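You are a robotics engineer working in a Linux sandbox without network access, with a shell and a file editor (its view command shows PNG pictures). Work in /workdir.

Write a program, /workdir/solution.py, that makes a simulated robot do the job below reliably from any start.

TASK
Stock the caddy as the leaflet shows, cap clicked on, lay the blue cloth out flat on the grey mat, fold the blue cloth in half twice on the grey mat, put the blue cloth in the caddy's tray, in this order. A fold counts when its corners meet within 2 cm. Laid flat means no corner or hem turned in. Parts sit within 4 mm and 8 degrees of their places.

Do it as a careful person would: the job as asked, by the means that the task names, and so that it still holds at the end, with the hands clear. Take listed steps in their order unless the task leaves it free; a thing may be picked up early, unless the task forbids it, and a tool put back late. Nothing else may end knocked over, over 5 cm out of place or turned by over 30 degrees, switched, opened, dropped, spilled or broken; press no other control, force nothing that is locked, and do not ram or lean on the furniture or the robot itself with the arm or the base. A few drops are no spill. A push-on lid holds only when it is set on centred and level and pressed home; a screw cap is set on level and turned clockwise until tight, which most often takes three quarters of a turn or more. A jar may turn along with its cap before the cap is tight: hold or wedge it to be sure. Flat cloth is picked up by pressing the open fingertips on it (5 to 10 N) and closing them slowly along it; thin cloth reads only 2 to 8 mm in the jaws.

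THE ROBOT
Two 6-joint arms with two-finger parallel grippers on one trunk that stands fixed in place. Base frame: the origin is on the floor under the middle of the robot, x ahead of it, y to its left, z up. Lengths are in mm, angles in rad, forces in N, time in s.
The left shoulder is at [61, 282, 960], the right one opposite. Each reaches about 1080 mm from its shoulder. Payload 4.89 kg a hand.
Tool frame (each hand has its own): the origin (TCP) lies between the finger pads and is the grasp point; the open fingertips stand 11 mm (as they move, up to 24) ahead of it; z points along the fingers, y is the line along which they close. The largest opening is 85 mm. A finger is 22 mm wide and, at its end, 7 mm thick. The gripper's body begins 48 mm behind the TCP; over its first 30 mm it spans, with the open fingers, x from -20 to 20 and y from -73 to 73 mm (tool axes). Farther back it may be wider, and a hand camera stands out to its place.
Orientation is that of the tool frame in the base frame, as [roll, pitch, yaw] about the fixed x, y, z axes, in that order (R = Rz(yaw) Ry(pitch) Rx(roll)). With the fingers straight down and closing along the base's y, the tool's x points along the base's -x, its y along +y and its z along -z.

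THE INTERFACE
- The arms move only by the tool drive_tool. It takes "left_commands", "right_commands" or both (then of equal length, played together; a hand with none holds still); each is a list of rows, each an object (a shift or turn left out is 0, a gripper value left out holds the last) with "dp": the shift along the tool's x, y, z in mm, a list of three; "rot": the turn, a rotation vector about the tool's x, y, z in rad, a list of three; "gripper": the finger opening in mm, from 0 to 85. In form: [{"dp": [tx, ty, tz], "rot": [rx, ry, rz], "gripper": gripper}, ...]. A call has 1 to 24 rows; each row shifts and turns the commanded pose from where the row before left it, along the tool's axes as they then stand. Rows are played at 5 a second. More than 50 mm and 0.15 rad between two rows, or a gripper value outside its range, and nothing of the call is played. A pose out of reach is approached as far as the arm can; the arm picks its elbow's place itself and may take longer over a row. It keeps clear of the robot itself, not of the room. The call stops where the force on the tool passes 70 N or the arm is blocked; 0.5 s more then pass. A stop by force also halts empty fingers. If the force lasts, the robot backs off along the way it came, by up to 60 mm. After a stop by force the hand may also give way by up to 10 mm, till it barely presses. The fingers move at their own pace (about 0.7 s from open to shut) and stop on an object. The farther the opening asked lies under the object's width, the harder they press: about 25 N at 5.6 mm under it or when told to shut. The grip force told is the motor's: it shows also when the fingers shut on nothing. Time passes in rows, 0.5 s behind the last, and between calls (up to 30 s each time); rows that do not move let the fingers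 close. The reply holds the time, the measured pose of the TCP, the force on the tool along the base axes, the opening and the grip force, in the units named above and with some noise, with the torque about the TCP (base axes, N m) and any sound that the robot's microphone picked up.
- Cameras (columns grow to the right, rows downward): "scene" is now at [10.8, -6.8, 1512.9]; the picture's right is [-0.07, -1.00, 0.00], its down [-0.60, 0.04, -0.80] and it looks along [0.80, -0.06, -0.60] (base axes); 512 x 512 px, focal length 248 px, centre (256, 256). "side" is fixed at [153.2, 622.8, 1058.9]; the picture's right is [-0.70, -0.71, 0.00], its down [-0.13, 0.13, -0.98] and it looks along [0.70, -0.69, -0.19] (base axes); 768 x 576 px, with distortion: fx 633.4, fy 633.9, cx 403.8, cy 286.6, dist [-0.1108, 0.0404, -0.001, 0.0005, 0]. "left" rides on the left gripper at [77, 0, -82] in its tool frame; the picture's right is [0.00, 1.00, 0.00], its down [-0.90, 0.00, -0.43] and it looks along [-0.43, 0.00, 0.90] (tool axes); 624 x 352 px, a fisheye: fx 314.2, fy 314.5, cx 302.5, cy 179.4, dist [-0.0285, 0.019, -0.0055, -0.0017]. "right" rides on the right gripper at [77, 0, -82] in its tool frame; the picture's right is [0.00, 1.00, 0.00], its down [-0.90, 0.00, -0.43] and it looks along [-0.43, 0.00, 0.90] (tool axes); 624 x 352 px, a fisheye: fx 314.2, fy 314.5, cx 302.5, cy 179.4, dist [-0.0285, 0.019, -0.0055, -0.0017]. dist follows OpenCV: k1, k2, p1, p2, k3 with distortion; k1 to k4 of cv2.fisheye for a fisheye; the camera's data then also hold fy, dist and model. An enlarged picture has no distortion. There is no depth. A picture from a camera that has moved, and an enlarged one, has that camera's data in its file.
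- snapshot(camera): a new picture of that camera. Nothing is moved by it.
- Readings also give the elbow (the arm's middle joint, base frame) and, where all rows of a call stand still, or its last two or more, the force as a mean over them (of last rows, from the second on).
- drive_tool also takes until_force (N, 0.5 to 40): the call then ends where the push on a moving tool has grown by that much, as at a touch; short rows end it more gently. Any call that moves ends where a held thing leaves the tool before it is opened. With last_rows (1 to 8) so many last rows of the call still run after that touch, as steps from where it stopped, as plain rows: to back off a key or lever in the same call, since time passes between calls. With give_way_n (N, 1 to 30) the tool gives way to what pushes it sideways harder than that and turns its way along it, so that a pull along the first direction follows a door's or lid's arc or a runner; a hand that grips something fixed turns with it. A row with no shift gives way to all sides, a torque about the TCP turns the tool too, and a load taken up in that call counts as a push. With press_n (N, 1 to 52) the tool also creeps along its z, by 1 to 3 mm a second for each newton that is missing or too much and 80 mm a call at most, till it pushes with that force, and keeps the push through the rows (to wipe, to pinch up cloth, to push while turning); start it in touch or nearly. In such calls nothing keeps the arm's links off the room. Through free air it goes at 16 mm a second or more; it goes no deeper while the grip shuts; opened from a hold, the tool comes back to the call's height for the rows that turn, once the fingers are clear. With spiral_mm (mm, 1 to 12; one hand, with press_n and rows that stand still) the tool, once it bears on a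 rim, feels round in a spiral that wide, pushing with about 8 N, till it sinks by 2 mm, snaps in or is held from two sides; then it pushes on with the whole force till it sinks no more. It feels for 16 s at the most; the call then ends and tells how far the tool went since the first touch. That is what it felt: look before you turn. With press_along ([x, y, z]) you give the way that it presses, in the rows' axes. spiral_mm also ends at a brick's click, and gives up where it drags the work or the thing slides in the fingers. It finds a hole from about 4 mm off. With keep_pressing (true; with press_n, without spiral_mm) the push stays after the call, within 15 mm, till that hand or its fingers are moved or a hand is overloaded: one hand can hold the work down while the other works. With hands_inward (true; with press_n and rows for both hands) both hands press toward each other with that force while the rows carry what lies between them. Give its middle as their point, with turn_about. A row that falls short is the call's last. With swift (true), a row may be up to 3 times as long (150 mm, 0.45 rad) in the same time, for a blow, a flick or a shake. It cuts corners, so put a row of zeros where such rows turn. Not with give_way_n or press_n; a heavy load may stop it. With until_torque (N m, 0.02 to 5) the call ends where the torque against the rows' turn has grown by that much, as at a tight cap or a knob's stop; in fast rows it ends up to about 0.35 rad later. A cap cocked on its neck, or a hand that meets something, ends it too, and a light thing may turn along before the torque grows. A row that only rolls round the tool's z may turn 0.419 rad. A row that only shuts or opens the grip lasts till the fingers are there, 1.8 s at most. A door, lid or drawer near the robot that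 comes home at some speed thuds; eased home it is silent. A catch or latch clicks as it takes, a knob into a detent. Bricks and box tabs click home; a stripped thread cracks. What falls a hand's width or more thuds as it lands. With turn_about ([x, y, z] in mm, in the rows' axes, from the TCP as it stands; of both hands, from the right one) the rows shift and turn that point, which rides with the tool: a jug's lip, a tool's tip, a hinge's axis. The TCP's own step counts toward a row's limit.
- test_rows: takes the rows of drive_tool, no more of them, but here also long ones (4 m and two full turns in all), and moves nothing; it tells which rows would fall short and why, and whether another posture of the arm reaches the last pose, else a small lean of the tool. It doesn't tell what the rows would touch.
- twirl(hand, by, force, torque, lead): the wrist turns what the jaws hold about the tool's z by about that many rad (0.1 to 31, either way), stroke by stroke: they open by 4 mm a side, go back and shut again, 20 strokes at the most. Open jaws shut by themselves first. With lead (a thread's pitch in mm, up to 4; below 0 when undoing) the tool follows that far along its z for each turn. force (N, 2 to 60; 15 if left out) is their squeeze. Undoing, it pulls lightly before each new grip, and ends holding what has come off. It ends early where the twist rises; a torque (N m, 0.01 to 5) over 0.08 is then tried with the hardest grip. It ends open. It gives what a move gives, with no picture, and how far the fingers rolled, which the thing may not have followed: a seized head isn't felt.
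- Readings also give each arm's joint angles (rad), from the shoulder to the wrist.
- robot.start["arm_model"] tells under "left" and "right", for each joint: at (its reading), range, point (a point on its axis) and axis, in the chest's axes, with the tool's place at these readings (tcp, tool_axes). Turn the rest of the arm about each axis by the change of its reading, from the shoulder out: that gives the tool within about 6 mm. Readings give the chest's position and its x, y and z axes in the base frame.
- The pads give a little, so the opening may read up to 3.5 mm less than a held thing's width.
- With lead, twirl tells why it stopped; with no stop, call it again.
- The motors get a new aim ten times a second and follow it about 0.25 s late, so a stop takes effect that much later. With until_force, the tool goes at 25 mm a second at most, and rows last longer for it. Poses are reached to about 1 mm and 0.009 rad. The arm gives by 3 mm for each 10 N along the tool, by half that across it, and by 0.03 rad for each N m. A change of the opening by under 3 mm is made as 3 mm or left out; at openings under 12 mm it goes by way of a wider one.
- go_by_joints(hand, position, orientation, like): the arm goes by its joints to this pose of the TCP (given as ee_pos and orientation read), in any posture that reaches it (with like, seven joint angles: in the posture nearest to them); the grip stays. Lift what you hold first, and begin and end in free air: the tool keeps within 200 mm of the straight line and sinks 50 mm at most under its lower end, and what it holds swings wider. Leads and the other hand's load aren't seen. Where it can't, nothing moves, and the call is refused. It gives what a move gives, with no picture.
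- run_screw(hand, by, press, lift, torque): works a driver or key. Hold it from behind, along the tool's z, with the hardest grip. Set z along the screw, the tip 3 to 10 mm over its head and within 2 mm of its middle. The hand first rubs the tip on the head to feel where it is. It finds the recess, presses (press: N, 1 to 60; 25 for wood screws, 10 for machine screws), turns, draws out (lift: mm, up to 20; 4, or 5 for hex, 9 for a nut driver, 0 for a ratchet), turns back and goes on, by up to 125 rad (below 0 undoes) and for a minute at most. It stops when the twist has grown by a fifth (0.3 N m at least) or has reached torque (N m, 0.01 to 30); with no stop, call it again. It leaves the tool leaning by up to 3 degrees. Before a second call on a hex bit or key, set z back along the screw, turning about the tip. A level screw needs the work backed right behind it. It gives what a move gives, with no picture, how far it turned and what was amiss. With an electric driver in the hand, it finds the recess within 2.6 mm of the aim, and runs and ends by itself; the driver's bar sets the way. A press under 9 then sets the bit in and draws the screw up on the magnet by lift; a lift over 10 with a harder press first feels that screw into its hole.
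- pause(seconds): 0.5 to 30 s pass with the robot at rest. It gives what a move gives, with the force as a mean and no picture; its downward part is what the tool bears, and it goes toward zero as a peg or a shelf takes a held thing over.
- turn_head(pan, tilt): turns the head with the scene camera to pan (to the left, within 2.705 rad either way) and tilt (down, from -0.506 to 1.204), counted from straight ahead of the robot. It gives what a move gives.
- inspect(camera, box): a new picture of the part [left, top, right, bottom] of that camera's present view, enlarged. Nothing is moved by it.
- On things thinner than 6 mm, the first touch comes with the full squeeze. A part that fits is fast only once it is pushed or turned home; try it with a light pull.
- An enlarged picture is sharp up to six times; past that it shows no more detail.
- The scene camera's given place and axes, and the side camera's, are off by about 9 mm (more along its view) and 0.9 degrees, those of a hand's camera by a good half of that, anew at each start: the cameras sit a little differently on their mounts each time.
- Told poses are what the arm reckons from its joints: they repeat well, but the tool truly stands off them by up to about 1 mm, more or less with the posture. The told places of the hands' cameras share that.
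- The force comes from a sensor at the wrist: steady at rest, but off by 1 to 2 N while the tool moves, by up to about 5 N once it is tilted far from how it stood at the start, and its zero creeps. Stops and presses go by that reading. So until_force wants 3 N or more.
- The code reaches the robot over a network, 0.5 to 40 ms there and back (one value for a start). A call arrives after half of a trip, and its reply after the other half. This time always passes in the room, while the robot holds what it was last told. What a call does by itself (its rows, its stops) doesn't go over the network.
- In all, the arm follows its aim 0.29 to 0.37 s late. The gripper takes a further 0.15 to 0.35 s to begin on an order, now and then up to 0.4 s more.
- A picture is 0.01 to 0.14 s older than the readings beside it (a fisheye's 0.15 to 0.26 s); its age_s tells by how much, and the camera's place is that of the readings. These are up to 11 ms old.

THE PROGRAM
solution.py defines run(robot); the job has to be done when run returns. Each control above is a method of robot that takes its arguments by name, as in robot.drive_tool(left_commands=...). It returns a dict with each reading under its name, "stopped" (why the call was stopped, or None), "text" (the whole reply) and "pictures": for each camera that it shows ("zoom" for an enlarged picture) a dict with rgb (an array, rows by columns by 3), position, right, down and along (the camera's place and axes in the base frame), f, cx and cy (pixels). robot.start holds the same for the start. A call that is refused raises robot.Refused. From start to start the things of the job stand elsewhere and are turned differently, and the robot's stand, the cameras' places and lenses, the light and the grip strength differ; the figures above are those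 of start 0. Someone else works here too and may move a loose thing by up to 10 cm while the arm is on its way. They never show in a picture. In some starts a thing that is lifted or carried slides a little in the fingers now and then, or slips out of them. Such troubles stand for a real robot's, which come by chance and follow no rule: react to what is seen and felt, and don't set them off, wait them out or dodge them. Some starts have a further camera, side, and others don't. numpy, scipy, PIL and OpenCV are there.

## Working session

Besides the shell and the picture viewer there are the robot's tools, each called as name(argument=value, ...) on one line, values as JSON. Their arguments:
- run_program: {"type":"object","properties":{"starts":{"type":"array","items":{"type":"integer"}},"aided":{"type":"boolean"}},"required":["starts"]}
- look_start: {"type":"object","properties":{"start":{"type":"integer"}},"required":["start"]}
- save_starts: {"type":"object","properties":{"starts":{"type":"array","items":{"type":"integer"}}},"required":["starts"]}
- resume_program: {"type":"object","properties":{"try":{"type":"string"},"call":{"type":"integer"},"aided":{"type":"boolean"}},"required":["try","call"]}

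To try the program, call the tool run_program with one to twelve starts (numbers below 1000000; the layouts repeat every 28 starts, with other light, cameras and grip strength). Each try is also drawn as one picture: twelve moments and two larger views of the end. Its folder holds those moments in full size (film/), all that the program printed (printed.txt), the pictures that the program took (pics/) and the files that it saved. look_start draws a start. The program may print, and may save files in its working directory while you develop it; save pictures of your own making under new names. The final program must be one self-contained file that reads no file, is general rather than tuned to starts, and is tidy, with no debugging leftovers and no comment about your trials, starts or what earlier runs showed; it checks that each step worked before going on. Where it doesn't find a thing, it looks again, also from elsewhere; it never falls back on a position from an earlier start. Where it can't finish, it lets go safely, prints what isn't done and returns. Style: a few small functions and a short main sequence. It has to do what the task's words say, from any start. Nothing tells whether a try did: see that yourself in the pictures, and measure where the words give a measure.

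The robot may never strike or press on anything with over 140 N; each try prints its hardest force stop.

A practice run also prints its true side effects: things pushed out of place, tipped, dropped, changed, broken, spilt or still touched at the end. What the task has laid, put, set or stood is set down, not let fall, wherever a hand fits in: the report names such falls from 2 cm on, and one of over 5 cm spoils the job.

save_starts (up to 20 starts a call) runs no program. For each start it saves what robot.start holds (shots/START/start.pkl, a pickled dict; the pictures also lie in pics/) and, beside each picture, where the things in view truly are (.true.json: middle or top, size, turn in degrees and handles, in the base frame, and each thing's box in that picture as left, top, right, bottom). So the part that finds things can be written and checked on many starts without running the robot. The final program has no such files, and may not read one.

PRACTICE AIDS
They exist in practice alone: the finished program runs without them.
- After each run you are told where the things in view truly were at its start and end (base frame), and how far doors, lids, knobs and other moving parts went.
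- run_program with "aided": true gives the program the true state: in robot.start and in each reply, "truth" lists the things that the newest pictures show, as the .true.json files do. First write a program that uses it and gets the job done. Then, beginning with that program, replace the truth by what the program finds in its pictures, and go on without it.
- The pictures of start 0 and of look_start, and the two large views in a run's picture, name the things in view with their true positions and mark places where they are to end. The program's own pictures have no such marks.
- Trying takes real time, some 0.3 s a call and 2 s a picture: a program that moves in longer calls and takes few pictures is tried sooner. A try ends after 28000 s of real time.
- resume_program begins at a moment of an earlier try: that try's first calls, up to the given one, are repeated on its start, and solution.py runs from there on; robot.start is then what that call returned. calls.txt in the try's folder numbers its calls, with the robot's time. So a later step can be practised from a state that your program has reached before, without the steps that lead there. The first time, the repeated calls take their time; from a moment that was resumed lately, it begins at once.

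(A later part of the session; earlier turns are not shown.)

```bash
cd /workdir && cat src/70_seecloth* && cat src/20_rig*
```

```text
# ---------------------------------------------------------------- seeing the cloth

CLOTH_SIDE = 295.0
Corner = namedtuple("Corner", "p inward angle index")


def cloth_outline(view, centre, reach):
    """The cloth's outline on the table, counterclockwise, as points 2 mm apart; None if it doesn't show."""
    points = grid(centre + UP * 2, reach, 1.0)
    mask = ~opened(~largest(opened(painted("blue", view.sample(points)) > 0.5, 3)), 7)
    if mask.sum() < 400:
        return None
    ring = max(cv2.findContours(mask.astype(np.uint8), cv2.RETR_EXTERNAL, cv2.CHAIN_APPROX_NONE)[0], key=len)[:, 0]
    ring = ndimage.gaussian_filter1d(points[ring[:, 1], ring[:, 0]], 1.5, axis=0, mode="wrap") - UP * 2
    ring = ring[::1 if area_of(ring) > 0 else -1]
    run = np.r_[0, np.cumsum(np.linalg.norm(np.diff(ring, axis=0), axis=1))]
    return np.column_stack([np.interp(np.arange(0, run[-1], 2.0), run, values) for values in ring.T])


def cloth_along(view, centre, direction, half):
    """How much of a strip through a point is cloth, for each mm along a direction."""
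    points = centre + UP * 2 + grid(0 * UP, half, 1.0) @ turn(UP * angle_of(direction)).T
    return np.mean(painted("blue", view.sample(points)) > 0.5, 1)


def area_of(outline):
    return np.cross(outline, np.roll(outline, -1, 0))[:, 2].sum() / 2


def corners_of(outline, widest=2.2, arm=14):
    """The places where an outline turns sharply outward."""
    before, after = (unit(np.roll(outline, k, 0) - outline + 1e-9) for k in (arm, -arm))
    angles = np.arctan2(np.cross(after, before)[:, 2], np.sum(after * before, 1)) % (2 * np.pi)
    sharp = (angles == ndimage.minimum_filter1d(angles, 2 * arm + 1, mode="wrap")) & (angles < widest)
    return [Corner(outline[i], unit(before[i] + after[i]), angles[i], i) for i in np.flatnonzero(sharp)]


def see_cloth(rig, room, hands=HANDS):
    """The cloth's whole outline, seen from the head with the free hands out of the way."""
    def look_at(centre):
        rest(rig, *hands)
        outline = cloth_outline(rig.look("scene", at=grid(centre, 270, 270)), centre, 270)
        if outline is not None:
            room.cloth = at_height((outline.min(0) + outline.max(0)) / 2, room.level)
        return outline if outline is not None and abs(outline - centre).max() < 262 else None

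    for _ in range(2):
        outline = look_at(room.cloth)
        if outline is not None:
            return outline
    for view, patch, reach in sightings(rig, room, room.cloth):
        outline = cloth_outline(view, patch, reach)
        if outline is not None:
            look_at(outline.mean(0))
            outline = look_at(room.cloth)
        if outline is not None:
            return outline
    raise Trouble("the cloth is not found")


def free_hems(outline, corner):
    """The whole hems that an outline shows next to a point, the likeliest first; each is a corner for either hand."""
    hems = []
    corners = corners_of(outline, 2.45) if corner is not None else []
    for a in corners:
        for b in corners:
            length, off = np.linalg.norm(b.p - a.p), min(np.linalg.norm(c.p - corner) for c in (a, b))
            if 0.75 < length / CLOTH_SIDE < 1.08 and off < 45:
                between_them = np.roll(outline, -a.index, 0)[:(b.index - a.index) % len(outline)]
                bulge = np.cross(between_them - a.p, unit(b.p - a.p))[:, 2]
                fault = max(bulge.max(), -0.5 * bulge.min()) + 0.3 * abs(length - CLOTH_SIDE) + \
                    25 * (abs(a.angle - np.pi / 2) + abs(b.angle - np.pi / 2))
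                trace("hem", a.p[:2], b.p[:2], length, a.angle, b.angle, bulge.min(), bulge.max(), fault)
                hems.append((fault, {"right": a, "left": b}))
    return [hem for fault, hem in sorted(hems, key=lambda hem: hem[0]) if fault < 75]


def quad_of(outline, direction):
    """The four-sided figure that fits an outline: its corners, and for each how far the outline strays from it there.
    They come as far left, near left, near right and far right, looking in a direction, or to the right of it along a strip."""
    box = cv2.boxPoints(cv2.minAreaRect(outline[:, :2].astype(np.float32)))
    quad = np.array([at_height(p, outline[0, 2]) for p in box])
    quad = quad[::1 if area_of(quad) > 0 else -1]
    quad = np.roll(quad, -np.argmax(unit(quad - np.roll(quad, -1, 0)) @ heading(direction)), 0)
    quad = np.roll(quad, int(sides_of(quad)[0] < 0.65 * sides_of(quad)[1]), 0)
    for _ in range(2):
        hems = unit(np.roll(quad, -1, 0) - quad)
        depth = np.cross(hems[:, None], outline - quad[:, None])[..., 2]
        nearest = np.argmin(depth, 0)
        lines = [cv2.fitLine(outline[nearest == k, :2].astype(np.float32), cv2.DIST_L1, 0, 0.01, 0.01)[:, 0]
                 if np.sum(nearest == k) > 9 else np.r_[hems[k, :2], quad[k, :2]] for k in range(4)]
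        for k, (a, b) in enumerate(zip(np.roll(lines, 1, 0), lines)):
            quad[k, :2] = a[2:] + a[:2] * np.linalg.lstsq(np.c_[a[:2], -b[:2]], b[2:] - a[2:], rcond=None)[0][0]
    distances = np.linalg.norm(outline - quad[:, None], axis=-1)
    strays = [max(distances[k].min(), abs(depth.min(0))[np.argmin(distances, 0) == k].max(initial=0)) for k in range(4)]
    return quad, np.array(strays)


def sides_of(quad):
    return np.linalg.norm(np.roll(quad, -1, 0) - quad, axis=1)


def axes_of(quad):
    """The directions ahead and to the left in a four-sided figure."""
    ahead = unit(quad[0] - quad[1] + quad[3] - quad[2])
    return ahead, np.cross(UP, ahead)


def past_edge(room, p):
    """How far a point lies in from the table's edge."""
    return (p - room.edge.centre) @ heading(room.edge.angle)


def deviation(rig, room, layers):
    """How far, seen from above, the cloth is at each corner from the rectangle that so many layers make; and those corners."""
    rest(rig, "left")
    rig.move("right", *rig.over("right", camera_over("right", room.cloth, 530 - 35 * layers, [0.0]), room.level + 250), grip=85)
    rig.drive({"right": [{}]})
    outline = cloth_outline(rig.look("right", at=grid(room.cloth, 200, 200)), room.cloth, 200)
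    if outline is None:
        return np.full(4, np.inf), None
    quad, strays = quad_of(outline, room.edge.angle)
    trace("gaps", layers, area_of(outline) * layers / CLOTH_SIDE ** 2, sides_of(quad), strays)
    sides = [CLOTH_SIDE / (2 if layers == 4 else 1), CLOTH_SIDE / min(layers, 2)] * 2
    return np.maximum(0.7 * abs(sides_of(quad) - sides), strays), quad


def on_mat(room, points):
    return abs((points - room.mat.centre) @ turn(UP * room.mat.angle))[:, :2].max() < MAT_SIDE / 2 - 3
# ---------------------------------------------------------------- the robot

HANDS = ("left", "right")
SIDE = {"left": 1.0, "right": -1.0}


class Trouble(Exception):
    """A step has failed for good."""


def tip_ahead(opening):
    """How far the fingertips stand ahead of the TCP."""
    return 11 + 13 * (1 - (opening / 85.0) ** 2.6)


def yaw_of(R):
    return wrap(angle_of(R[:, 1]) - np.pi / 2)


def raised(pose, dz):
    return Pose(pose.p + UP * dz, pose.R)


def between(a, b, t):
    """A pose on the way from a to b; the wrist never turns through its half-turn stop."""
    yaw_a, yaw_b = yaw_of(a.R), yaw_of(b.R)
    A, B = turn(-UP * yaw_a) @ a.R, turn(-UP * yaw_b) @ b.R
    swing = Rotation.from_matrix(A.T @ B).as_rotvec()
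    return Pose(a.p + t * (b.p - a.p), turn(UP * (yaw_a + t * (yaw_b - yaw_a))) @ A @ turn(t * swing))


def row_between(a, b):
    return {"dp": (a.R.T @ (b.p - a.p)).tolist(), "rot": Rotation.from_matrix(a.R.T @ b.R).as_rotvec().tolist()}


def slack(hand, pose):
    """How much reach the arm has to spare at a pose, in mm."""
    fingers = pose.R[:, 2]
    wrist = pose.p - 242 * fingers - [60, 420 * SIDE[hand], 960]
    swing = angle_of(wrist) + SIDE[hand] * np.arcsin(min(1, 127 / np.hypot(*wrist[:2])))
    normal = heading(swing + np.pi / 2)
    joint = wrist - 100 * unit(np.cross(fingers, normal))
    return 803 - np.linalg.norm(joint - normal * (joint @ normal))


def rest_pose(hand):
    return Pose(np.array([600.0, 480 * SIDE[hand], 1100]), facing_down(0))


class Rig:
    """The robot, its latest readings and the seats of its cameras."""

    def __init__(self, robot):
        self.robot = robot
        self.reading = robot.start
        self.sounds = ""
        self.lenses = dict(robot.start["pictures"])
        self.seen_from = {hand: self.pose(hand) for hand in HANDS}
        self.mounts = {camera: np.zeros(6) for camera in ("scene", *HANDS)}
        self.gains = dict.fromkeys(self.mounts, 1.0)

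    def pose(self, hand):
        return Pose(np.array(self.reading[hand + "_ee_pos"], float),
                    Rotation.from_euler("xyz", self.reading[hand + "_orientation"]).as_matrix())

    def width(self, hand):
        return self.reading[hand + "_gripper_width"]

    def squeeze(self, hand):
        return self.reading[hand + "_grasp_force"]

    def fingers(self, hand):
        """A hand's fingers as balls: rows of x, y, z and radius."""
        pose, width = self.pose(hand), self.width(hand)
        return [(*(pose.p + pose.R @ [x, side * (width / 2 + 6), tip_ahead(width) - back]), 5)
                for x in (-7, 0, 7) for side in (-1, 1) for back in range(4, 60, 6)]

    def heard_click(self):
        return any(word in self.sounds for word in ("snap", "click"))

    def drive(self, rows, **options):
        """Plays rows, given for each hand; tells whether they ran to their end."""
        count = len(next(iter(rows.values())))
        for k in range(0, count, 24):
            commands = {hand + "_commands": rows[hand][k:k + 24] for hand in rows}
            self.reading = self.robot.drive_tool(**commands, **options)
            self.sounds += str(self.reading.get("heard", ""))
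            if self.reading["stopped"] or k + 24 < count and any("out of reach" in key for key in self.reading):
                return False
        return True

    def follow(self, *goals, step=40.0, grip=None, exact=False, **options):
        """Moves through goals, each a pose for one or both hands; tells whether the last was reached."""
        now = {hand: self.pose(hand) for hand in goals[0]}
        rows = {hand: [] for hand in now}
        for goal in goals:
            count = 1
            for hand, pose in goal.items():
                angle = 20 * np.linalg.norm(row_between(now[hand], between(now[hand], pose, 0.05))["rot"])
                count = max(count, np.linalg.norm(pose.p - now[hand].p) / step, angle / 0.13)
            for hand, pose in goal.items():
                way = [between(now[hand], pose, t) for t in np.linspace(0, 1, int(np.ceil(count)) + 1)]
                rows[hand] += [row_between(a, b) for a, b in zip(way, way[1:])]
            now = goal
        for hand in rows:
            rows[hand] += [{}] * (3 if exact else 0)
            if grip is not None:
                rows[hand][0]["gripper"] = float(grip)
        if not self.drive(rows, **options):
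            return False
        left = {hand: [row_between(self.pose(hand), pose), {}, {}] for hand, pose in now.items()}
        error = max(max(np.linalg.norm(row["dp"]), 100 * np.linalg.norm(row["rot"])) for row, _, _ in left.values())
        return error < 8 and (not exact or error < 0.5 or self.drive(left))

    def move(self, hand, *poses, **options):
        return self.follow(*({hand: pose} for pose in poses), **options)

    def grip(self, hands, opening):
        return self.drive({hand: [{"gripper": float(opening)}, {}] for hand in hands})

    def over(self, hand, pose, level):
        """The way to a pose: up to a level, across, and down."""
        now = self.pose(hand)
        return [Pose(at_height(now.p, max(level, now.p[2])), now.R)][:int(now.p[2] < level - 5)] + \
               [Pose(at_height(pose.p, max(level, pose.p[2])), pose.R), pose][:1 + int(pose.p[2] < level - 5)]

    def turn_head(self, pan, tilt):
        self.reading = self.robot.turn_head(pan=float(pan), tilt=float(tilt))
        self.look("scene")

    def lens(self, camera):
        """The camera as it stands now, with its last picture."""
        data = dict(self.lenses[camera])
        if camera in HANDS:
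            then, now = self.seen_from[camera], self.pose(camera)
            R = now.R @ then.R.T
            data.update({key: R @ data[key] for key in ("right", "down", "along")})
            data["position"] = now.p + R @ (np.asarray(data["position"]) - then.p)
        return View(data, self.mounts[camera], self.gains[camera])

    def look(self, camera, at=None):
        """A new picture; enlarged on the points `at`, if they are given."""
        if at is None:
            data = self.lenses[camera] = self.robot.snapshot(camera=camera)["pictures"][camera]
            if camera in HANDS:
                self.seen_from[camera] = self.pose(camera)
        else:
            lens = self.lens(camera)
            uv = lens.project(np.reshape(at, (-1, 3)))
            size = np.array(lens.rgb.shape[1::-1])
            low = np.clip(uv.min(0), 0, size - 60)
            box = np.r_[low, np.clip(uv.max(0), low + 60, size)]
            data = self.robot.inspect(camera=camera, box=[int(v) for v in box])["pictures"]["zoom"]
        return View(data, self.mounts[camera], self.gains[camera], self.fingers(camera) if camera in HANDS else ())
```

```bash
cd /workdir && cat src/77_edge* && cat src/78_flat* && cat src/75_cloth* && cat dev/over.py && cat dev/gaps.py
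```

```text
# ---------------------------------------------------------------- gripping the cloth at the table's edge

OVERHANG = 21.0                                 # of a side that is to be gripped, past the table's edge
INSET = 18.0                                    # of the fingers from a hem's ends
TILT = 1.25                                     # of the fingers from the vertical


def slide(rig, room, pinches, opening, start, end, swing):
    """Presses the fingertips on the cloth and slides it, so that a point goes from a start to an end, turning it."""
    views = hover(rig, room, pinches)
    there = views and all(cloth_along(views[hand], pinch.p, heading(pinch.yaw), 12).min() > 0.9 for hand, pinch in pinches.items())
    if there and touch_down(rig, room, pinches, opening, 4):
        poses = {hand: rig.pose(hand) for hand in pinches}
        turns = [(t, turn(UP * swing * t)) for t in np.linspace(0, 1, 4 + int(6 * abs(swing)))[1:]]
        rig.follow(*({hand: Pose(start + t * (end - start) + R @ (pose.p - start), R @ pose.R) for hand, pose in poses.items()}
                     for t, R in turns), step=16, press_n=4)
        room.cloth = end + turn(UP * swing) @ (room.cloth - start)
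    lift_off(rig, room, list(pinches))


def slide_to_edge(rig, room, quad, layers):
    """Slides the cloth till its near side hangs a little over the table's edge. A single layer can only be pulled."""
    ahead, left = axes_of(quad)
    near, far, angle = quad[1:3].mean(0), quad[::3].mean(0), angle_of(ahead)
    if layers == 1:
        angle = angle_of(quad[1] - quad[2]) - np.pi / 2
        depths = np.where(past_edge(room, quad[1:3]) < -OVERHANG - 6, 200, 46)
        pinches = {hand: Pinch(corner + depth * ahead - 35 * SIDE[hand] * left, OUTWARD[hand] + angle)
                   for hand, corner, depth in zip(HANDS, quad[1:3], depths)}
    elif layers == 2:
        depth = max(46, 20 - past_edge(room, near))
        pinches = {"left": Pinch(near + depth * ahead, angle, 0.25 * ahead), "right": Pinch(far - 40 * ahead, angle + 2.37)}
    else:
        near, pinches = near - 4 * ahead, {"right": Pinch(near + 70 * ahead, angle)}
    end = placed(room.mat, (0, 15 if layers < 4 else -50, 0))
    end = end - heading(room.edge.angle) * (past_edge(room, end) + OVERHANG)
    slide(rig, room, pinches, 85 * (layers == 4), near, end, wrap(room.edge.angle - angle))


def hem_poses(tips, ahead, tilt, lean, opening=0):
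    """The hands' poses with their jaws across the cloth's edge, the fingers swung ahead by a tilt and inward by a lean.
    The rear fingertips stand as far ahead with any opening."""
    axes = {hand: tipped(facing_down(OUTWARD[hand] + angle_of(ahead), lean), tilt, ahead) for hand in tips}
    return {hand: Pose(tips[hand] + opening / 2 * np.cos(tilt) * ahead - tip_ahead(opening) * R[:, 2], R) for hand, R in axes.items()}


def work_jaws(rig, tips, ahead, tilt, lean, openings):
    """Takes the jaws through openings while the rear fingertips keep their places."""
    poses = [hem_poses(tips, ahead, tilt, lean, opening) for opening in openings]
    rig.drive({hand: [{**row_between(a[hand], b[hand]), "gripper": float(opening)}
                      for a, b, opening in zip(poses, poses[1:], openings[1:])] + [{}] * 4 for hand in tips})


def grip_hem(rig, tips, ahead, lean, layers):
    """Takes the overhanging layers by their faces, with one finger of each hand under them; tells whether all hold."""
    at = hem_poses(tips, ahead, TILT, lean, 68)
    before = {hand: Pose(pose.p - 28 * ahead, pose.R) for hand, pose in at.items()}
    above = {hand: raised(pose, 140) for hand, pose in before.items()}
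    if rig.follow(above, before, grip=68, exact=True) and rig.follow(at, step=12, exact=True):
        work_jaws(rig, tips, ahead, TILT, lean, (68, 56, 44, 32, 20, 8, 0))
        trace("pinch", {hand: (rig.width(hand), rig.squeeze(hand)) for hand in tips})
        if all(0.5 + 0.55 * layers < rig.width(hand) < 2.4 + layers for hand in tips):
            return True
        work_jaws(rig, tips, ahead, TILT, lean, (0, 20, 44, 68))
    rig.follow(before, above)
    return False


def take_at_edge(rig, room, layers, lean=0.0):
    """Slides the cloth over the table's edge and grips it there: next to its corners, or a packet in the middle.
    Returns the cloth's corners and the fingertips' places, or None."""
    for least, most in [(12, 30), (12, 33)] + [(10, 42)] * (2 + layers):
        outline = see_cloth(rig, room)
        quad, strays = quad_of(outline, room.edge.angle)
        overhang = -past_edge(room, quad[1:3] if layers < 4 else quad[1:3].mean(0))
        trace("pinch overhang", past_edge(room, quad), sides_of(quad))
        if not 0.76 < layers * area_of(outline) / CLOTH_SIDE ** 2 < 1.3:
            break
        if overhang.min() < least or overhang.max() > most or not on_mat(room, quad[::3]):
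            slide_to_edge(rig, room, quad, layers)
            continue
        ahead, left = axes_of(quad)
        insets = INSET + 1.4 * np.maximum(strays - 16, 0) * (layers == 1)
        points = {"left": quad[1] - insets[1] * left, "right": quad[2] + insets[2] * left}
        points = points if layers < 4 else {"right": quad[1:3].mean(0)}
        tips = {hand: p - (past_edge(room, p) + 4.5) * ahead + 3 * UP for hand, p in points.items()}
        if grip_hem(rig, tips, ahead, lean, layers):
            return quad, tips
    return None


def peeled(tips, ahead, height):
    """The way on which a gripped side is lifted till the cloth hangs from it."""
    return [({hand: tip + height * (0.5 * (1 - np.cos(t * np.pi / 2)) * ahead + t * UP) for hand, tip in tips.items()}, ahead, TILT * (1 - t))
            for t in np.linspace(0, 1, 7)[1:]]


def lay_hem(rig, room, way, lean=0.0):
    """Carries a gripped side along a way (of fingertips' places, headings and tilts) and lets it fall flat at its end;
    tells whether it was held that far."""
    hands = list(way[0][0])
    if not (rig.follow(*(hem_poses(*stop, lean) for stop in way), step=14) and holds_cloth(rig, *hands)):
        give_up(rig, room, hands)
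        return False
    work_jaws(rig, *way[-1], lean, (0, 12, 24, 36, 48)[:3 + len(hands)])
    lift_off(rig, room, hands)
    return True
# ---------------------------------------------------------------- laying the cloth flat

def shift_of(view, corner):
    """How far a corner of the cloth lies from where it was seen, by a close view; None if it is no longer there."""
    outline = cloth_outline(view, corner.p, 60)
    if outline is None:
        return None
    near = outline[np.linalg.norm(outline - corner.p, axis=1) < 25]
    depth = (near - corner.p) @ corner.inward
    trace("corner", corner.p[:2], len(near) and near[np.argmin(depth)] - corner.p)
    if not len(near) or depth.min() < -20:
        return None
    return near[depth < depth.min() + 1].mean(0) - corner.p


def pinch_corners(rig, room, corners, pinches):
    """Pinches the cloth with both hands, if a close look shows that the corners next to them have not moved."""
    views = hover(rig, room, pinches)
    shifts = {hand: views and shift_of(views[hand], corner) for hand, corner in corners.items()}
    if any(shift is None for shift in shifts.values()):
        return False
    return pinch_up(rig, room, {hand: pinch._replace(p=pinch.p + np.clip(shifts.get(hand, 0), -4, 4)) for hand, pinch in pinches.items()})


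def hem_grips(outline, reach=130):
    """The outline's tips, the likeliest true corner first, each with two points just inside the edge that runs
    from it: one next to it and one further on."""
    hull, middle = cv2.convexHull(outline[:, :2].astype(np.float32)), outline.mean(0)
    grips = []
    for tip in corners_of(outline, 2.6):
        for way in (1, -1):
            ring = np.roll(outline, -tip.index, 0)[::way]
            far = np.argmax(np.linalg.norm(ring - tip.p, axis=1) > reach)
            if 8 < far < len(ring) - 9:
                points = [ring[k] + 12 * np.cross(UP, way * unit(ring[k + 8] - ring[k - 8])) for k in (11, far)]
                fault = 40 * tip.angle - np.linalg.norm(tip.p - middle) + np.mean([within(hull, p) for p in ring[:far + 8]])
                grips.append((fault, tip, *points, way))
    return [grip[1:] for grip in sorted(grips, key=lambda grip: grip[0])]


def stretch(rig, most):
    """Draws the hands apart till the cloth is taut between them."""
    way = unit(tip_of(rig, "left") - tip_of(rig, "right")) * (most - span_of(rig)) / 2
    rig.follow({hand: Pose(rig.pose(hand).p + SIDE[hand] * way, rig.pose(hand).R) for hand in HANDS}, step=1.8, until_force=3)
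    trace("stretch", span_of(rig), most)
    rig.drive({hand: [shift_row(rig, hand, -1.5 * SIDE[hand] * unit(way))] for hand in HANDS})


def draw_out(rig, pinches, swing, stops, sway):
    """Lifts the pinched cloth, turns it by an angle, stretches it and lays it down along stops, the hands
    keeping a part of their sway; tells whether they still hold it."""
    if not lift(rig, HANDS, 170):
        return False
    start, end = at_height(tip_of(rig, "left") + tip_of(rig, "right"), 2 * stops[0][2]) / 2, stops[0]
    way = [turned(rig, pinches, start + t * (end - start) + 25 * UP, t * swing, 1 + t * (sway - 1)) for t in (0.25, 0.5, 0.75, 1)]
    if not sweep(rig, *way):
        return False
    stretch(rig, CLOTH_SIDE - 28)
    return sweep(rig, *(turned(rig, way[-1], p) for p in stops))


def bring_back(rig, room, outline):
    """Picks the cloth up with whichever hand gets at it, and lets it down on the mat."""
    middle = outline.mean(0)
    for p in [middle, *(middle + 0.7 * (outline[::20] - middle))]:
        for hand in HANDS if p[1] > 0 else HANDS[::-1]:
            pinches = {hand: Pinch(p, 0.0)}
            if within(outline[:, :2].astype(np.float32), p) > 12 and pinch_pose(room, hand, pinches[hand]):
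                if hover(rig, room, pinches) and pinch_up(rig, room, pinches):
                    lift(rig, [hand], CLOTH_SIDE)
                return give_up(rig, room, [hand])


def open_out(rig, room, outline):
    """Lifts the cloth by a corner and by one of its hems, so that the other hem hangs free, and lays it down with
    that hem to one side. Returns where the corner was laid, or None."""
    for tip, corner, edge, way in hem_grips(outline):
        left, right = sorted((corner, edge), key=lambda p: -p[1])
        hand, angle = "left" if corner is left else "right", angle_of(left - right) - np.pi / 2
        yaws = {h: np.clip(OUTWARD[h] + angle, -2.6, 2.6) for h in HANDS}
        pinches = {h: Pinch(p, yaws[h], 0.4 * heading(yaws[h])) for h, p in zip(HANDS, (left, right))}
        if all(pinch_pose(room, *item) for item in pinches.items()) and \
                all(np.linalg.norm(tip.p - p) > 45 for p in room.tried):
            break
    else:
        room.tried = []
        return bring_back(rig, room, outline)
    room.tried.append(tip.p)
    if pinch_corners(rig, room, {hand: tip}, pinches):
        final, away = room.mat.angle - SIDE[hand] * 0.12, way * SIDE[hand] < 0
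        travel = heading(final) * (1 if away else -1)
        room.cloth = placed(room.mat, (-45, 38, 0))
        stops = laying_way(room, room.cloth + 115 * travel, travel, CLOTH_SIDE - 20, None if away else 50)
        if draw_out(rig, pinches, final - angle, stops, 1):
            room.tried, laid = [], at_height(tip_of(rig, hand), room.level)
            release(rig, room, HANDS, 26 * travel)
            return laid + 26 * travel + turn(UP * (final - angle)) @ (tip.p - corner)
    return give_up(rig, room, HANDS)


def corner_pinches(hem):
    """Pinches next to a hem's corners, their ridges along it; where one hand stands behind the other, both lean ahead."""
    along = unit(hem["left"].p - hem["right"].p)
    yaws = {hand: OUTWARD[hand] + wrap(angle_of(along) - np.pi / 2) for hand in HANDS}
    return {hand: Pinch(corner.p - 18 * SIDE[hand] * along + 24 * np.cross(UP, along),
                        yaws[hand] if abs(yaws[hand]) < 2.3 else wrap(yaws[hand] + np.pi), 0.5 * along[0] * along)
            for hand, corner in hem.items()}


def spread(rig, room, hem):
    """Lifts the cloth by the corners of a hem and draws it over the table's edge onto the mat, that hem leading."""
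    pinches = corner_pinches(hem)
    if pinch_corners(rig, room, hem, pinches):
        travel, swing = heading(room.mat.angle), wrap(room.mat.angle + np.pi / 2 - angle_of(hem["left"].p - hem["right"].p))
        room.cloth = placed(room.mat, (-36, 26, 0))
        if draw_out(rig, pinches, swing, laying_way(room, room.cloth + travel * (CLOTH_SIDE / 2 - 48), travel, CLOTH_SIDE - 40), 0):
            return release(rig, room, HANDS, 38 * travel)
    give_up(rig, room, HANDS)


def lay_over(rig, room):
    """Takes the open cloth by its near hem and draws it over the table's edge onto the mat, the other side up."""
    taken = take_at_edge(rig, room, 1)
    if taken is None:
        return False
    tips, ahead, room.cloth = taken[1], heading(room.edge.angle), placed(room.mat, (-36, 26, 0))
    middle = (tips["left"] + tips["right"]) / 2
    way = laying_way(room, room.cloth + (CLOTH_SIDE / 2 - 22) * ahead, ahead, CLOTH_SIDE - 20, landing=[(0, 5)])
    way = [({hand: p + tip - middle for hand, tip in tips.items()}, ahead, 0.12) for p in way]
    return lay_hem(rig, room, peeled(tips, ahead, CLOTH_SIDE) + way)


def brush_corners(rig, room, quad, depths):
    """Brushes dog-ears of given depths outward, with the fingertips just over the cloth."""
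    for k in np.flatnonzero(depths):
        hand, outward, reach = HANDS[k // 2], unit(quad[k] - quad.mean(0)), max(48, 2 * depths[k] + 20)
        pinches = {hand: Pinch(quad[k] - reach * outward, OUTWARD[hand])}
        rest(rig, HANDS[1 - k // 2])
        if pinch_pose(room, hand, Pinch(quad[k] - 12 * outward, OUTWARD[hand]), 0) and hover(rig, room, pinches):
            if touch_down(rig, room, pinches, 0, 3):
                rig.drive({hand: [shift_row(rig, hand, 3.5 * UP), {}, {}]})
                rig.drive({hand: [shift_row(rig, hand, 3.4 * outward)] * int(3 + reach / 3.4)})
            lift_off(rig, room, [hand])


def lies_flat(rig, room, allowed):
    """Tells whether the cloth lies square on the mat, once its dog-ears have been brushed out.
    One at a near corner would curl up again on top of the fold, so that doesn't count as flat."""
    errors, quad = deviation(rig, room, 1)
    near = errors[1:3].max()
    if 6.5 < errors.max() < 40:
        brush_corners(rig, room, quad, errors * (errors > 6.5))
        errors, quad = deviation(rig, room, 1)
    return max(near, errors.max()) < allowed and on_mat(room, quad)


def open_hems(outline, quad, strays):
    """The hems of a cloth that lies open, the one with the neatest corners first; of equal ones, a side hem."""
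    corners = []
    for p in quad:
        inward = unit(quad.mean(0) - p)
        depth = (outline - p) @ inward
        corners.append(Corner(outline[depth < depth.min() + 1].mean(0), inward, np.pi / 2, np.argmin(depth)))
    faults = np.maximum(strays, 5) + np.roll(np.maximum(strays, 5), -1) + 3 * unit(np.roll(quad, -1, 0) - quad)[:, 1]
    return [{"right": corners[k], "left": corners[(k + 1) % 4]} for k in np.argsort(faults)]


def within_reach(room, hem):
    return (unit(hem["left"].p - hem["right"].p)[1] > -0.35
            and all(pinch_pose(room, *item) for item in corner_pinches(hem).items()))


def lay_flat(rig, room):
    """Works on the cloth till it lies open and square on the mat, with no corner or hem turned in.
    Where a move changes nothing, or spreading it doesn't straighten its near hem, another move is tried."""
    laid, last, stuck, spreads, share, allowed = None, 0, 0, 0, 0, 7
    for _ in range(30):
        outline = see_cloth(rig, room)
        quad, strays = quad_of(outline, room.edge.angle)
        trace("state", area_of(outline) / CLOTH_SIDE ** 2, sides_of(quad), strays)
        before, share = share, area_of(outline) / CLOTH_SIDE ** 2
        stuck, last = (stuck + 1) * int(abs(quad - last).max() < 6), quad
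        if laid is not None and abs(share - before) < 0.04:
            room.tried.append(laid)
        near_hem_is_fit = sides_of(quad)[1] > 0.93 * CLOTH_SIDE and strays[1:3].max() < (40 if spreads else 16)
        if share > 0.8 and near_hem_is_fit and (spreads or not stuck):
            brush_corners(rig, room, quad, strays * (strays >= 16) * [0, 1, 1, 0])
            if lay_over(rig, room):
                if lies_flat(rig, room, allowed):
                    return
                last, allowed = 0, min(allowed + 0.7, 11)
            spreads = 0
            continue
        hems = open_hems(outline, quad, strays) if share > 0.8 else free_hems(outline, laid)
        hems = [hem for hem in hems if within_reach(room, hem) and spreads < 4][max(stuck - 1, 0):]
        spreads = (spreads + 1) * (share > 0.8 and bool(hems))
        laid = spread(rig, room, hems[0]) if hems else open_out(rig, room, outline)
    raise Trouble("the cloth doesn't lie flat")
# ---------------------------------------------------------------- handling the cloth

# A pinch is a point for the fingertips, a yaw and a sway (the level direction and angle by which the fingers
# are swung). The cloth's ridge between the jaws runs along heading(yaw).
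Pinch = namedtuple("Pinch", "p yaw sway", defaults=[0 * UP])
OUTWARD = {hand: -SIDE[hand] * np.pi / 2 for hand in HANDS}     # yaws of hands side by side, with their cameras apart


def tips_at(pinch, opening=0, lean=0.0, sway=0 * UP):
    R = turn(np.cross(pinch.sway + sway, UP)) @ facing_down(pinch.yaw, lean)
    return Pose(pinch.p + UP * (abs(R[2, :2]) @ [11, opening / 2 + 7]) - tip_ahead(opening) * R[:, 2], R)


def pinch_pose(room, hand, pinch, opening=30):
    """The hand's pose with its fingertips on the table at a pinch; None if that is out of reach or hemmed in."""
    for lean in sorted(np.linspace(-0.4, 0.4, 9), key=abs):
        pose = tips_at(pinch._replace(p=at_height(pinch.p, room.level_at(pinch.p))), opening, lean)
        if slack(hand, raised(pose, 70)) > 3:
            free = past_edge(room, pinch.p) > 16 and clearance(pose, opening, room.balls() + room.walls) > 3
            return pose if free and abs(pinch.yaw) < 2.65 else None
    return None


def carrying_pose(hand, pinch):
    """The hand's pose with its fingertips at a pinch in the air, leaning outward as far as the reach needs."""
    outward = unit(at_height(pinch.p - [60, 420 * SIDE[hand], 0], 0))
    poses = [tips_at(pinch, sway=lean * outward) for lean in np.arange(0, 1.0, 0.05)]
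    return next((pose for pose in poses if slack(hand, pose) > 8), poses[-1])


def tip_of(rig, hand):
    pose = rig.pose(hand)
    return pose.p + tip_ahead(0) * pose.R[:, 2]


def span_of(rig):
    return np.linalg.norm((tip_of(rig, "left") - tip_of(rig, "right"))[:2])


def turned(rig, pinches, middle, swing=0.0, sway=1.0):
    """Pinches as far apart as the hands now are, round a new middle, turned by an angle and with part of their sway."""
    R, half = turn(UP * swing), at_height(tip_of(rig, "left") - tip_of(rig, "right"), 0) / 2
    return {hand: Pinch(middle + SIDE[hand] * R @ half, pinch.yaw + swing, sway * R @ pinch.sway) for hand, pinch in pinches.items()}


def shift_row(rig, hand, shift, **more):
    return {"dp": (rig.pose(hand).R.T @ shift).tolist(), **more}


def lift(rig, hands, height, step=20):
    """Takes hands straight up, as far as they reach."""
    poses = {hand: raised(rig.pose(hand), height) for hand in hands}
    for hand, pose in poses.items():
        if slack(hand, pose) < 8:
            poses[hand] = carrying_pose(hand, Pinch(tip_of(rig, hand) + UP * height, yaw_of(pose.R)))
    return rig.follow(poses, step=step)


def hover(rig, room, pinches):
    """Brings the hands over their pinches; returns what each hand's camera sees round its pinch, or None."""
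    poses = {hand: pinch_pose(room, hand, pinch) for hand, pinch in pinches.items()}
    if None in poses.values():
        return None
    ways = {hand: rig.over(hand, raised(pose, 70), room.level + HOVER) for hand, pose in poses.items()}
    if not rig.follow(*({hand: way[min(k, len(way) - 1)] for hand, way in ways.items()} for k in range(3)), grip=70, step=48):
        return None
    rig.drive({hand: [{}] for hand in pinches})
    return {hand: rig.look(hand, at=grid(pinch.p, 55, 55)) for hand, pinch in pinches.items()}


def touch_down(rig, room, pinches, opening, force):
    """Sets the fingertips on the cloth at pinches; tells whether they got there."""
    poses = {hand: pinch_pose(room, hand, pinch, opening) for hand, pinch in pinches.items()}
    return (None not in poses.values()
            and rig.follow({hand: raised(pose, 45) for hand, pose in poses.items()}, grip=opening, exact=True)
            and rig.follow({hand: raised(pose, 6) for hand, pose in poses.items()}, step=12)
            and rig.drive({hand: [{}] * 9 for hand in poses}, press_n=force))


def holds_cloth(rig, *hands):
    return all(1.0 < rig.width(hand) < 16 for hand in hands) and "left the tool" not in str(rig.reading["stopped"])


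def pinch_up(rig, room, pinches):
    """Presses the open fingertips on the cloth and closes them slowly, a second time where a hand has missed;
    tells whether both hands hold it."""
    hands = list(pinches)
    for opening in (30, 36):
        if not touch_down(rig, room, {hand: pinches[hand] for hand in hands}, opening, 7):
            return False
        rig.drive({hand: [{"gripper": float(g)} for g in (*range(opening - 6, 4, -6), 0, 0)] for hand in hands}, press_n=7)
        rig.drive({hand: [{}] * 6 for hand in hands}, press_n=2)
        trace("pinch", {hand: (rig.width(hand), rig.squeeze(hand)) for hand in hands})
        firm = 0.93 * max(map(rig.squeeze, HANDS))
        hands = [hand for hand in hands if not holds_cloth(rig, hand) or rig.width(hand) < 1.8 and rig.squeeze(hand) < firm]
        if not hands:
            return True
    return holds_cloth(rig, *pinches)


def sweep(rig, *stops, step=20, **options):
    """Moves the pinching hands through stops, each a pinch for each hand; tells whether they still hold the cloth."""
    there = rig.follow(*({hand: carrying_pose(hand, pinch) for hand, pinch in stop.items()} for stop in stops),
                       step=step, **options)
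    return there and holds_cloth(rig, *stops[0])


def laying_way(room, end, travel, length, brush=None, landing=((1, 18), (14, 4))):
    """The way of a held edge that wipes the hanging hem back, lays the cloth down and drags it on till over an end.
    The hem is wiped over the table's edge, or else brushed along the top for a given way. The edge comes down
    backward, so that the flap outside the jaws is brushed outward."""
    if brush is None:
        back = next(back for back in range(0, 900, 4) if within(room.table, end - travel * back) < -40)
        wipe = (back, length + 15), (back, length - 35)
    else:
        wipe = (length + brush, length + 10), (length, length - 16)
    return [at_height(end - travel * back, room.level + height) for back, height in (*wipe, (30, 36), (0, 26), *landing)]


def lift_off(rig, room, hands):
    lift(rig, hands, 45, step=15)
    lift(rig, hands, max(5, room.level + HOVER - min(rig.pose(hand).p[2] for hand in hands)), step=30)


def release(rig, room, hands, drag=0 * UP):
    """Opens the hands pressed on the cloth, which smooths out their pinches, drags it taut and takes them up."""
    rig.drive({hand: [{}] * 7 for hand in hands}, press_n=5)
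    rig.drive({hand: [shift_row(rig, hand, drag / 9, gripper=opening) for opening in (10, 14, 18, 22, 26, 30, 34, 34, 34)] + [{}] * 2
               for hand in hands}, press_n=5)
    lift_off(rig, room, hands)


def give_up(rig, room, hands):
    """Lets down on the mat whatever of the cloth the hands still hold."""
    holders = [hand for hand in hands if 1.0 < rig.width(hand) < 16]
    trace("pinch", "give up", holders)
    if holders and max(tip_of(rig, hand)[2] for hand in holders) > room.level + 60:
        rest(rig, *(hand for hand in hands if hand not in holders))
        room.cloth = placed(room.mat, (-30, 30, 0))
        way = laying_way(room, room.cloth - [0, 110, 0], -heading(np.pi / 2), 300, 0)
        offsets = {hand: at_height(tip_of(rig, hand) - np.mean([tip_of(rig, h) for h in holders], 0), 0) for hand in holders}
        sweep(rig, *({hand: Pinch(p + offsets[hand], yaw_of(rig.pose(hand).R), 0.4 * heading(OUTWARD[hand])) for hand in holders}
                     for p in way))
    if holders:
        release(rig, room, holders)
    lift_off(rig, room, [hand for hand in hands if rig.pose(hand).p[2] < room.level + HOVER - 10] or hands)
"""python3 dev/over.py RUN first last -> sheet of the overhead checks of the cloth"""
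import glob,cv2,sys,json,numpy as np
rows=[]; S=250
for d in sorted(glob.glob(f'/workdir/runs/{sys.argv[1]}_*'))[int(sys.argv[2]):int(sys.argv[3])]:
    ims=[]
    for f in sorted(glob.glob(d+'/pics/*_zoom.json')):
        j=json.load(open(f)); p=j['position']; a=j['along']
        if p[0]>300 and p[2]>1050 and a[2]<-0.85 and int(f.split('/')[-1][:3])>300 and p[1]<100:
            im=cv2.imread(f[:-4]+'png'); b=(im[...,0].astype(int)-im[...,2]>60).mean()
            if b<0.04: continue
            s=S/max(im.shape[:2]); im=cv2.resize(im,None,fx=s,fy=s,interpolation=cv2.INTER_AREA)
            c=np.zeros((S,S,3),np.uint8); c[:im.shape[0],:im.shape[1]]=im; cv2.putText(c,d.split('start')[-1]+' '+f.split('/')[-1][:3],(5,15),0,0.5,(0,0,255),1); ims.append(c)
    print(d[-9:],len(ims))
    ims=ims[-4:]
    rows.append(np.hstack([np.zeros((S,S,3),np.uint8)]*(4-len(ims))+ims))
if len(rows)%2: rows.append(rows[0]*0)
cv2.imwrite('/tmp/a.png',np.vstack([np.hstack(rows[i:i+2]) for i in range(0,len(rows),2)]))
"""python3 dev/gaps.py RUN... : offsets of the true corners after each fold (layer order by where they were when flat)"""
import sys,glob,re,os,numpy as np
f=lambda v:'('+','.join(f'{x:3.0f}' for x in v)+')'
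for d in sorted(sum((glob.glob(f'/workdir/runs/{r}_*') for r in sys.argv[1:]),[])):
    T=None; out=''; order=None; oh=''
    for l in open(d+'/log.txt'):
        if l.startswith('      T blue'): T=eval(l[l.index('[['):])
        elif l.startswith('## pinch overhang'):
            a=[float(x) for x in re.findall(r'\[([^\]]*)\]',l)[0].split()]; oh=f'oh{-a[1]:.0f},{-a[2]:.0f}'
        elif l.startswith('## gaps') and T:
            n=int(l.split()[2]); c=np.array(T[1])
            if n==1:
                m=c.mean(0); order=[int(np.argmax((c-m)[:,:2]@v)) for v in ((1,1),(-1,1),(-1,-1),(1,-1))]; out=''
            elif order:
                FL,NL,NR,FR=c[order]
                out+=f' | {oh} L{f(NL-FL)} R{f(NR-FR)}' if n==2 else f' | {oh} nr{f(NR-FR)} nl{f(NL-FR)} fl{f(FL-FR)}'
    print(os.path.basename(d).replace('_start',':'),out)
```

```bash
cd /workdir && ls runs/105_start999331/pics | grep png | tail -32 | tr '\n' ' '; python3 - <<'E'
import cv2,glob,numpy as np
def pick(run,ns):
    out=[]
    for n in ns:
        im=cv2.imread(glob.glob(f'/workdir/runs/{run}/pics/{n}_*.png')[0]); s=500/max(im.shape[:2]); im=cv2.resize(im,None,fx=s,fy=s)
        c=np.zeros((500,500,3),np.uint8); c[:im.shape[0],:im.shape[1]]=im; out.append(c)
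    return np.hstack(out)
cv2.imwrite('/tmp/a.png',np.vstack([pick('105_start999331',[422,453,485,517]),pick('105_start5025',[374,406,438,470])]))
E
```

```text
339_zoom.png 342_zoom.png 343_zoom.png 363_zoom.png 367_zoom.png 368_zoom.png 389_zoom.png 390_zoom.png 393_zoom.png 394_zoom.png 405_zoom.png 422_zoom.png 424_zoom.png 427_zoom.png 428_zoom.png 439_zoom.png 453_zoom.png 456_zoom.png 459_zoom.png 460_zoom.png 470_zoom.png 485_zoom.png 487_zoom.png 488_zoom.png 491_zoom.png 500_zoom.png 509_right.png 517_zoom.png 519_zoom.png 520_zoom.png 521_zoom.png 522_zoom.png 
```

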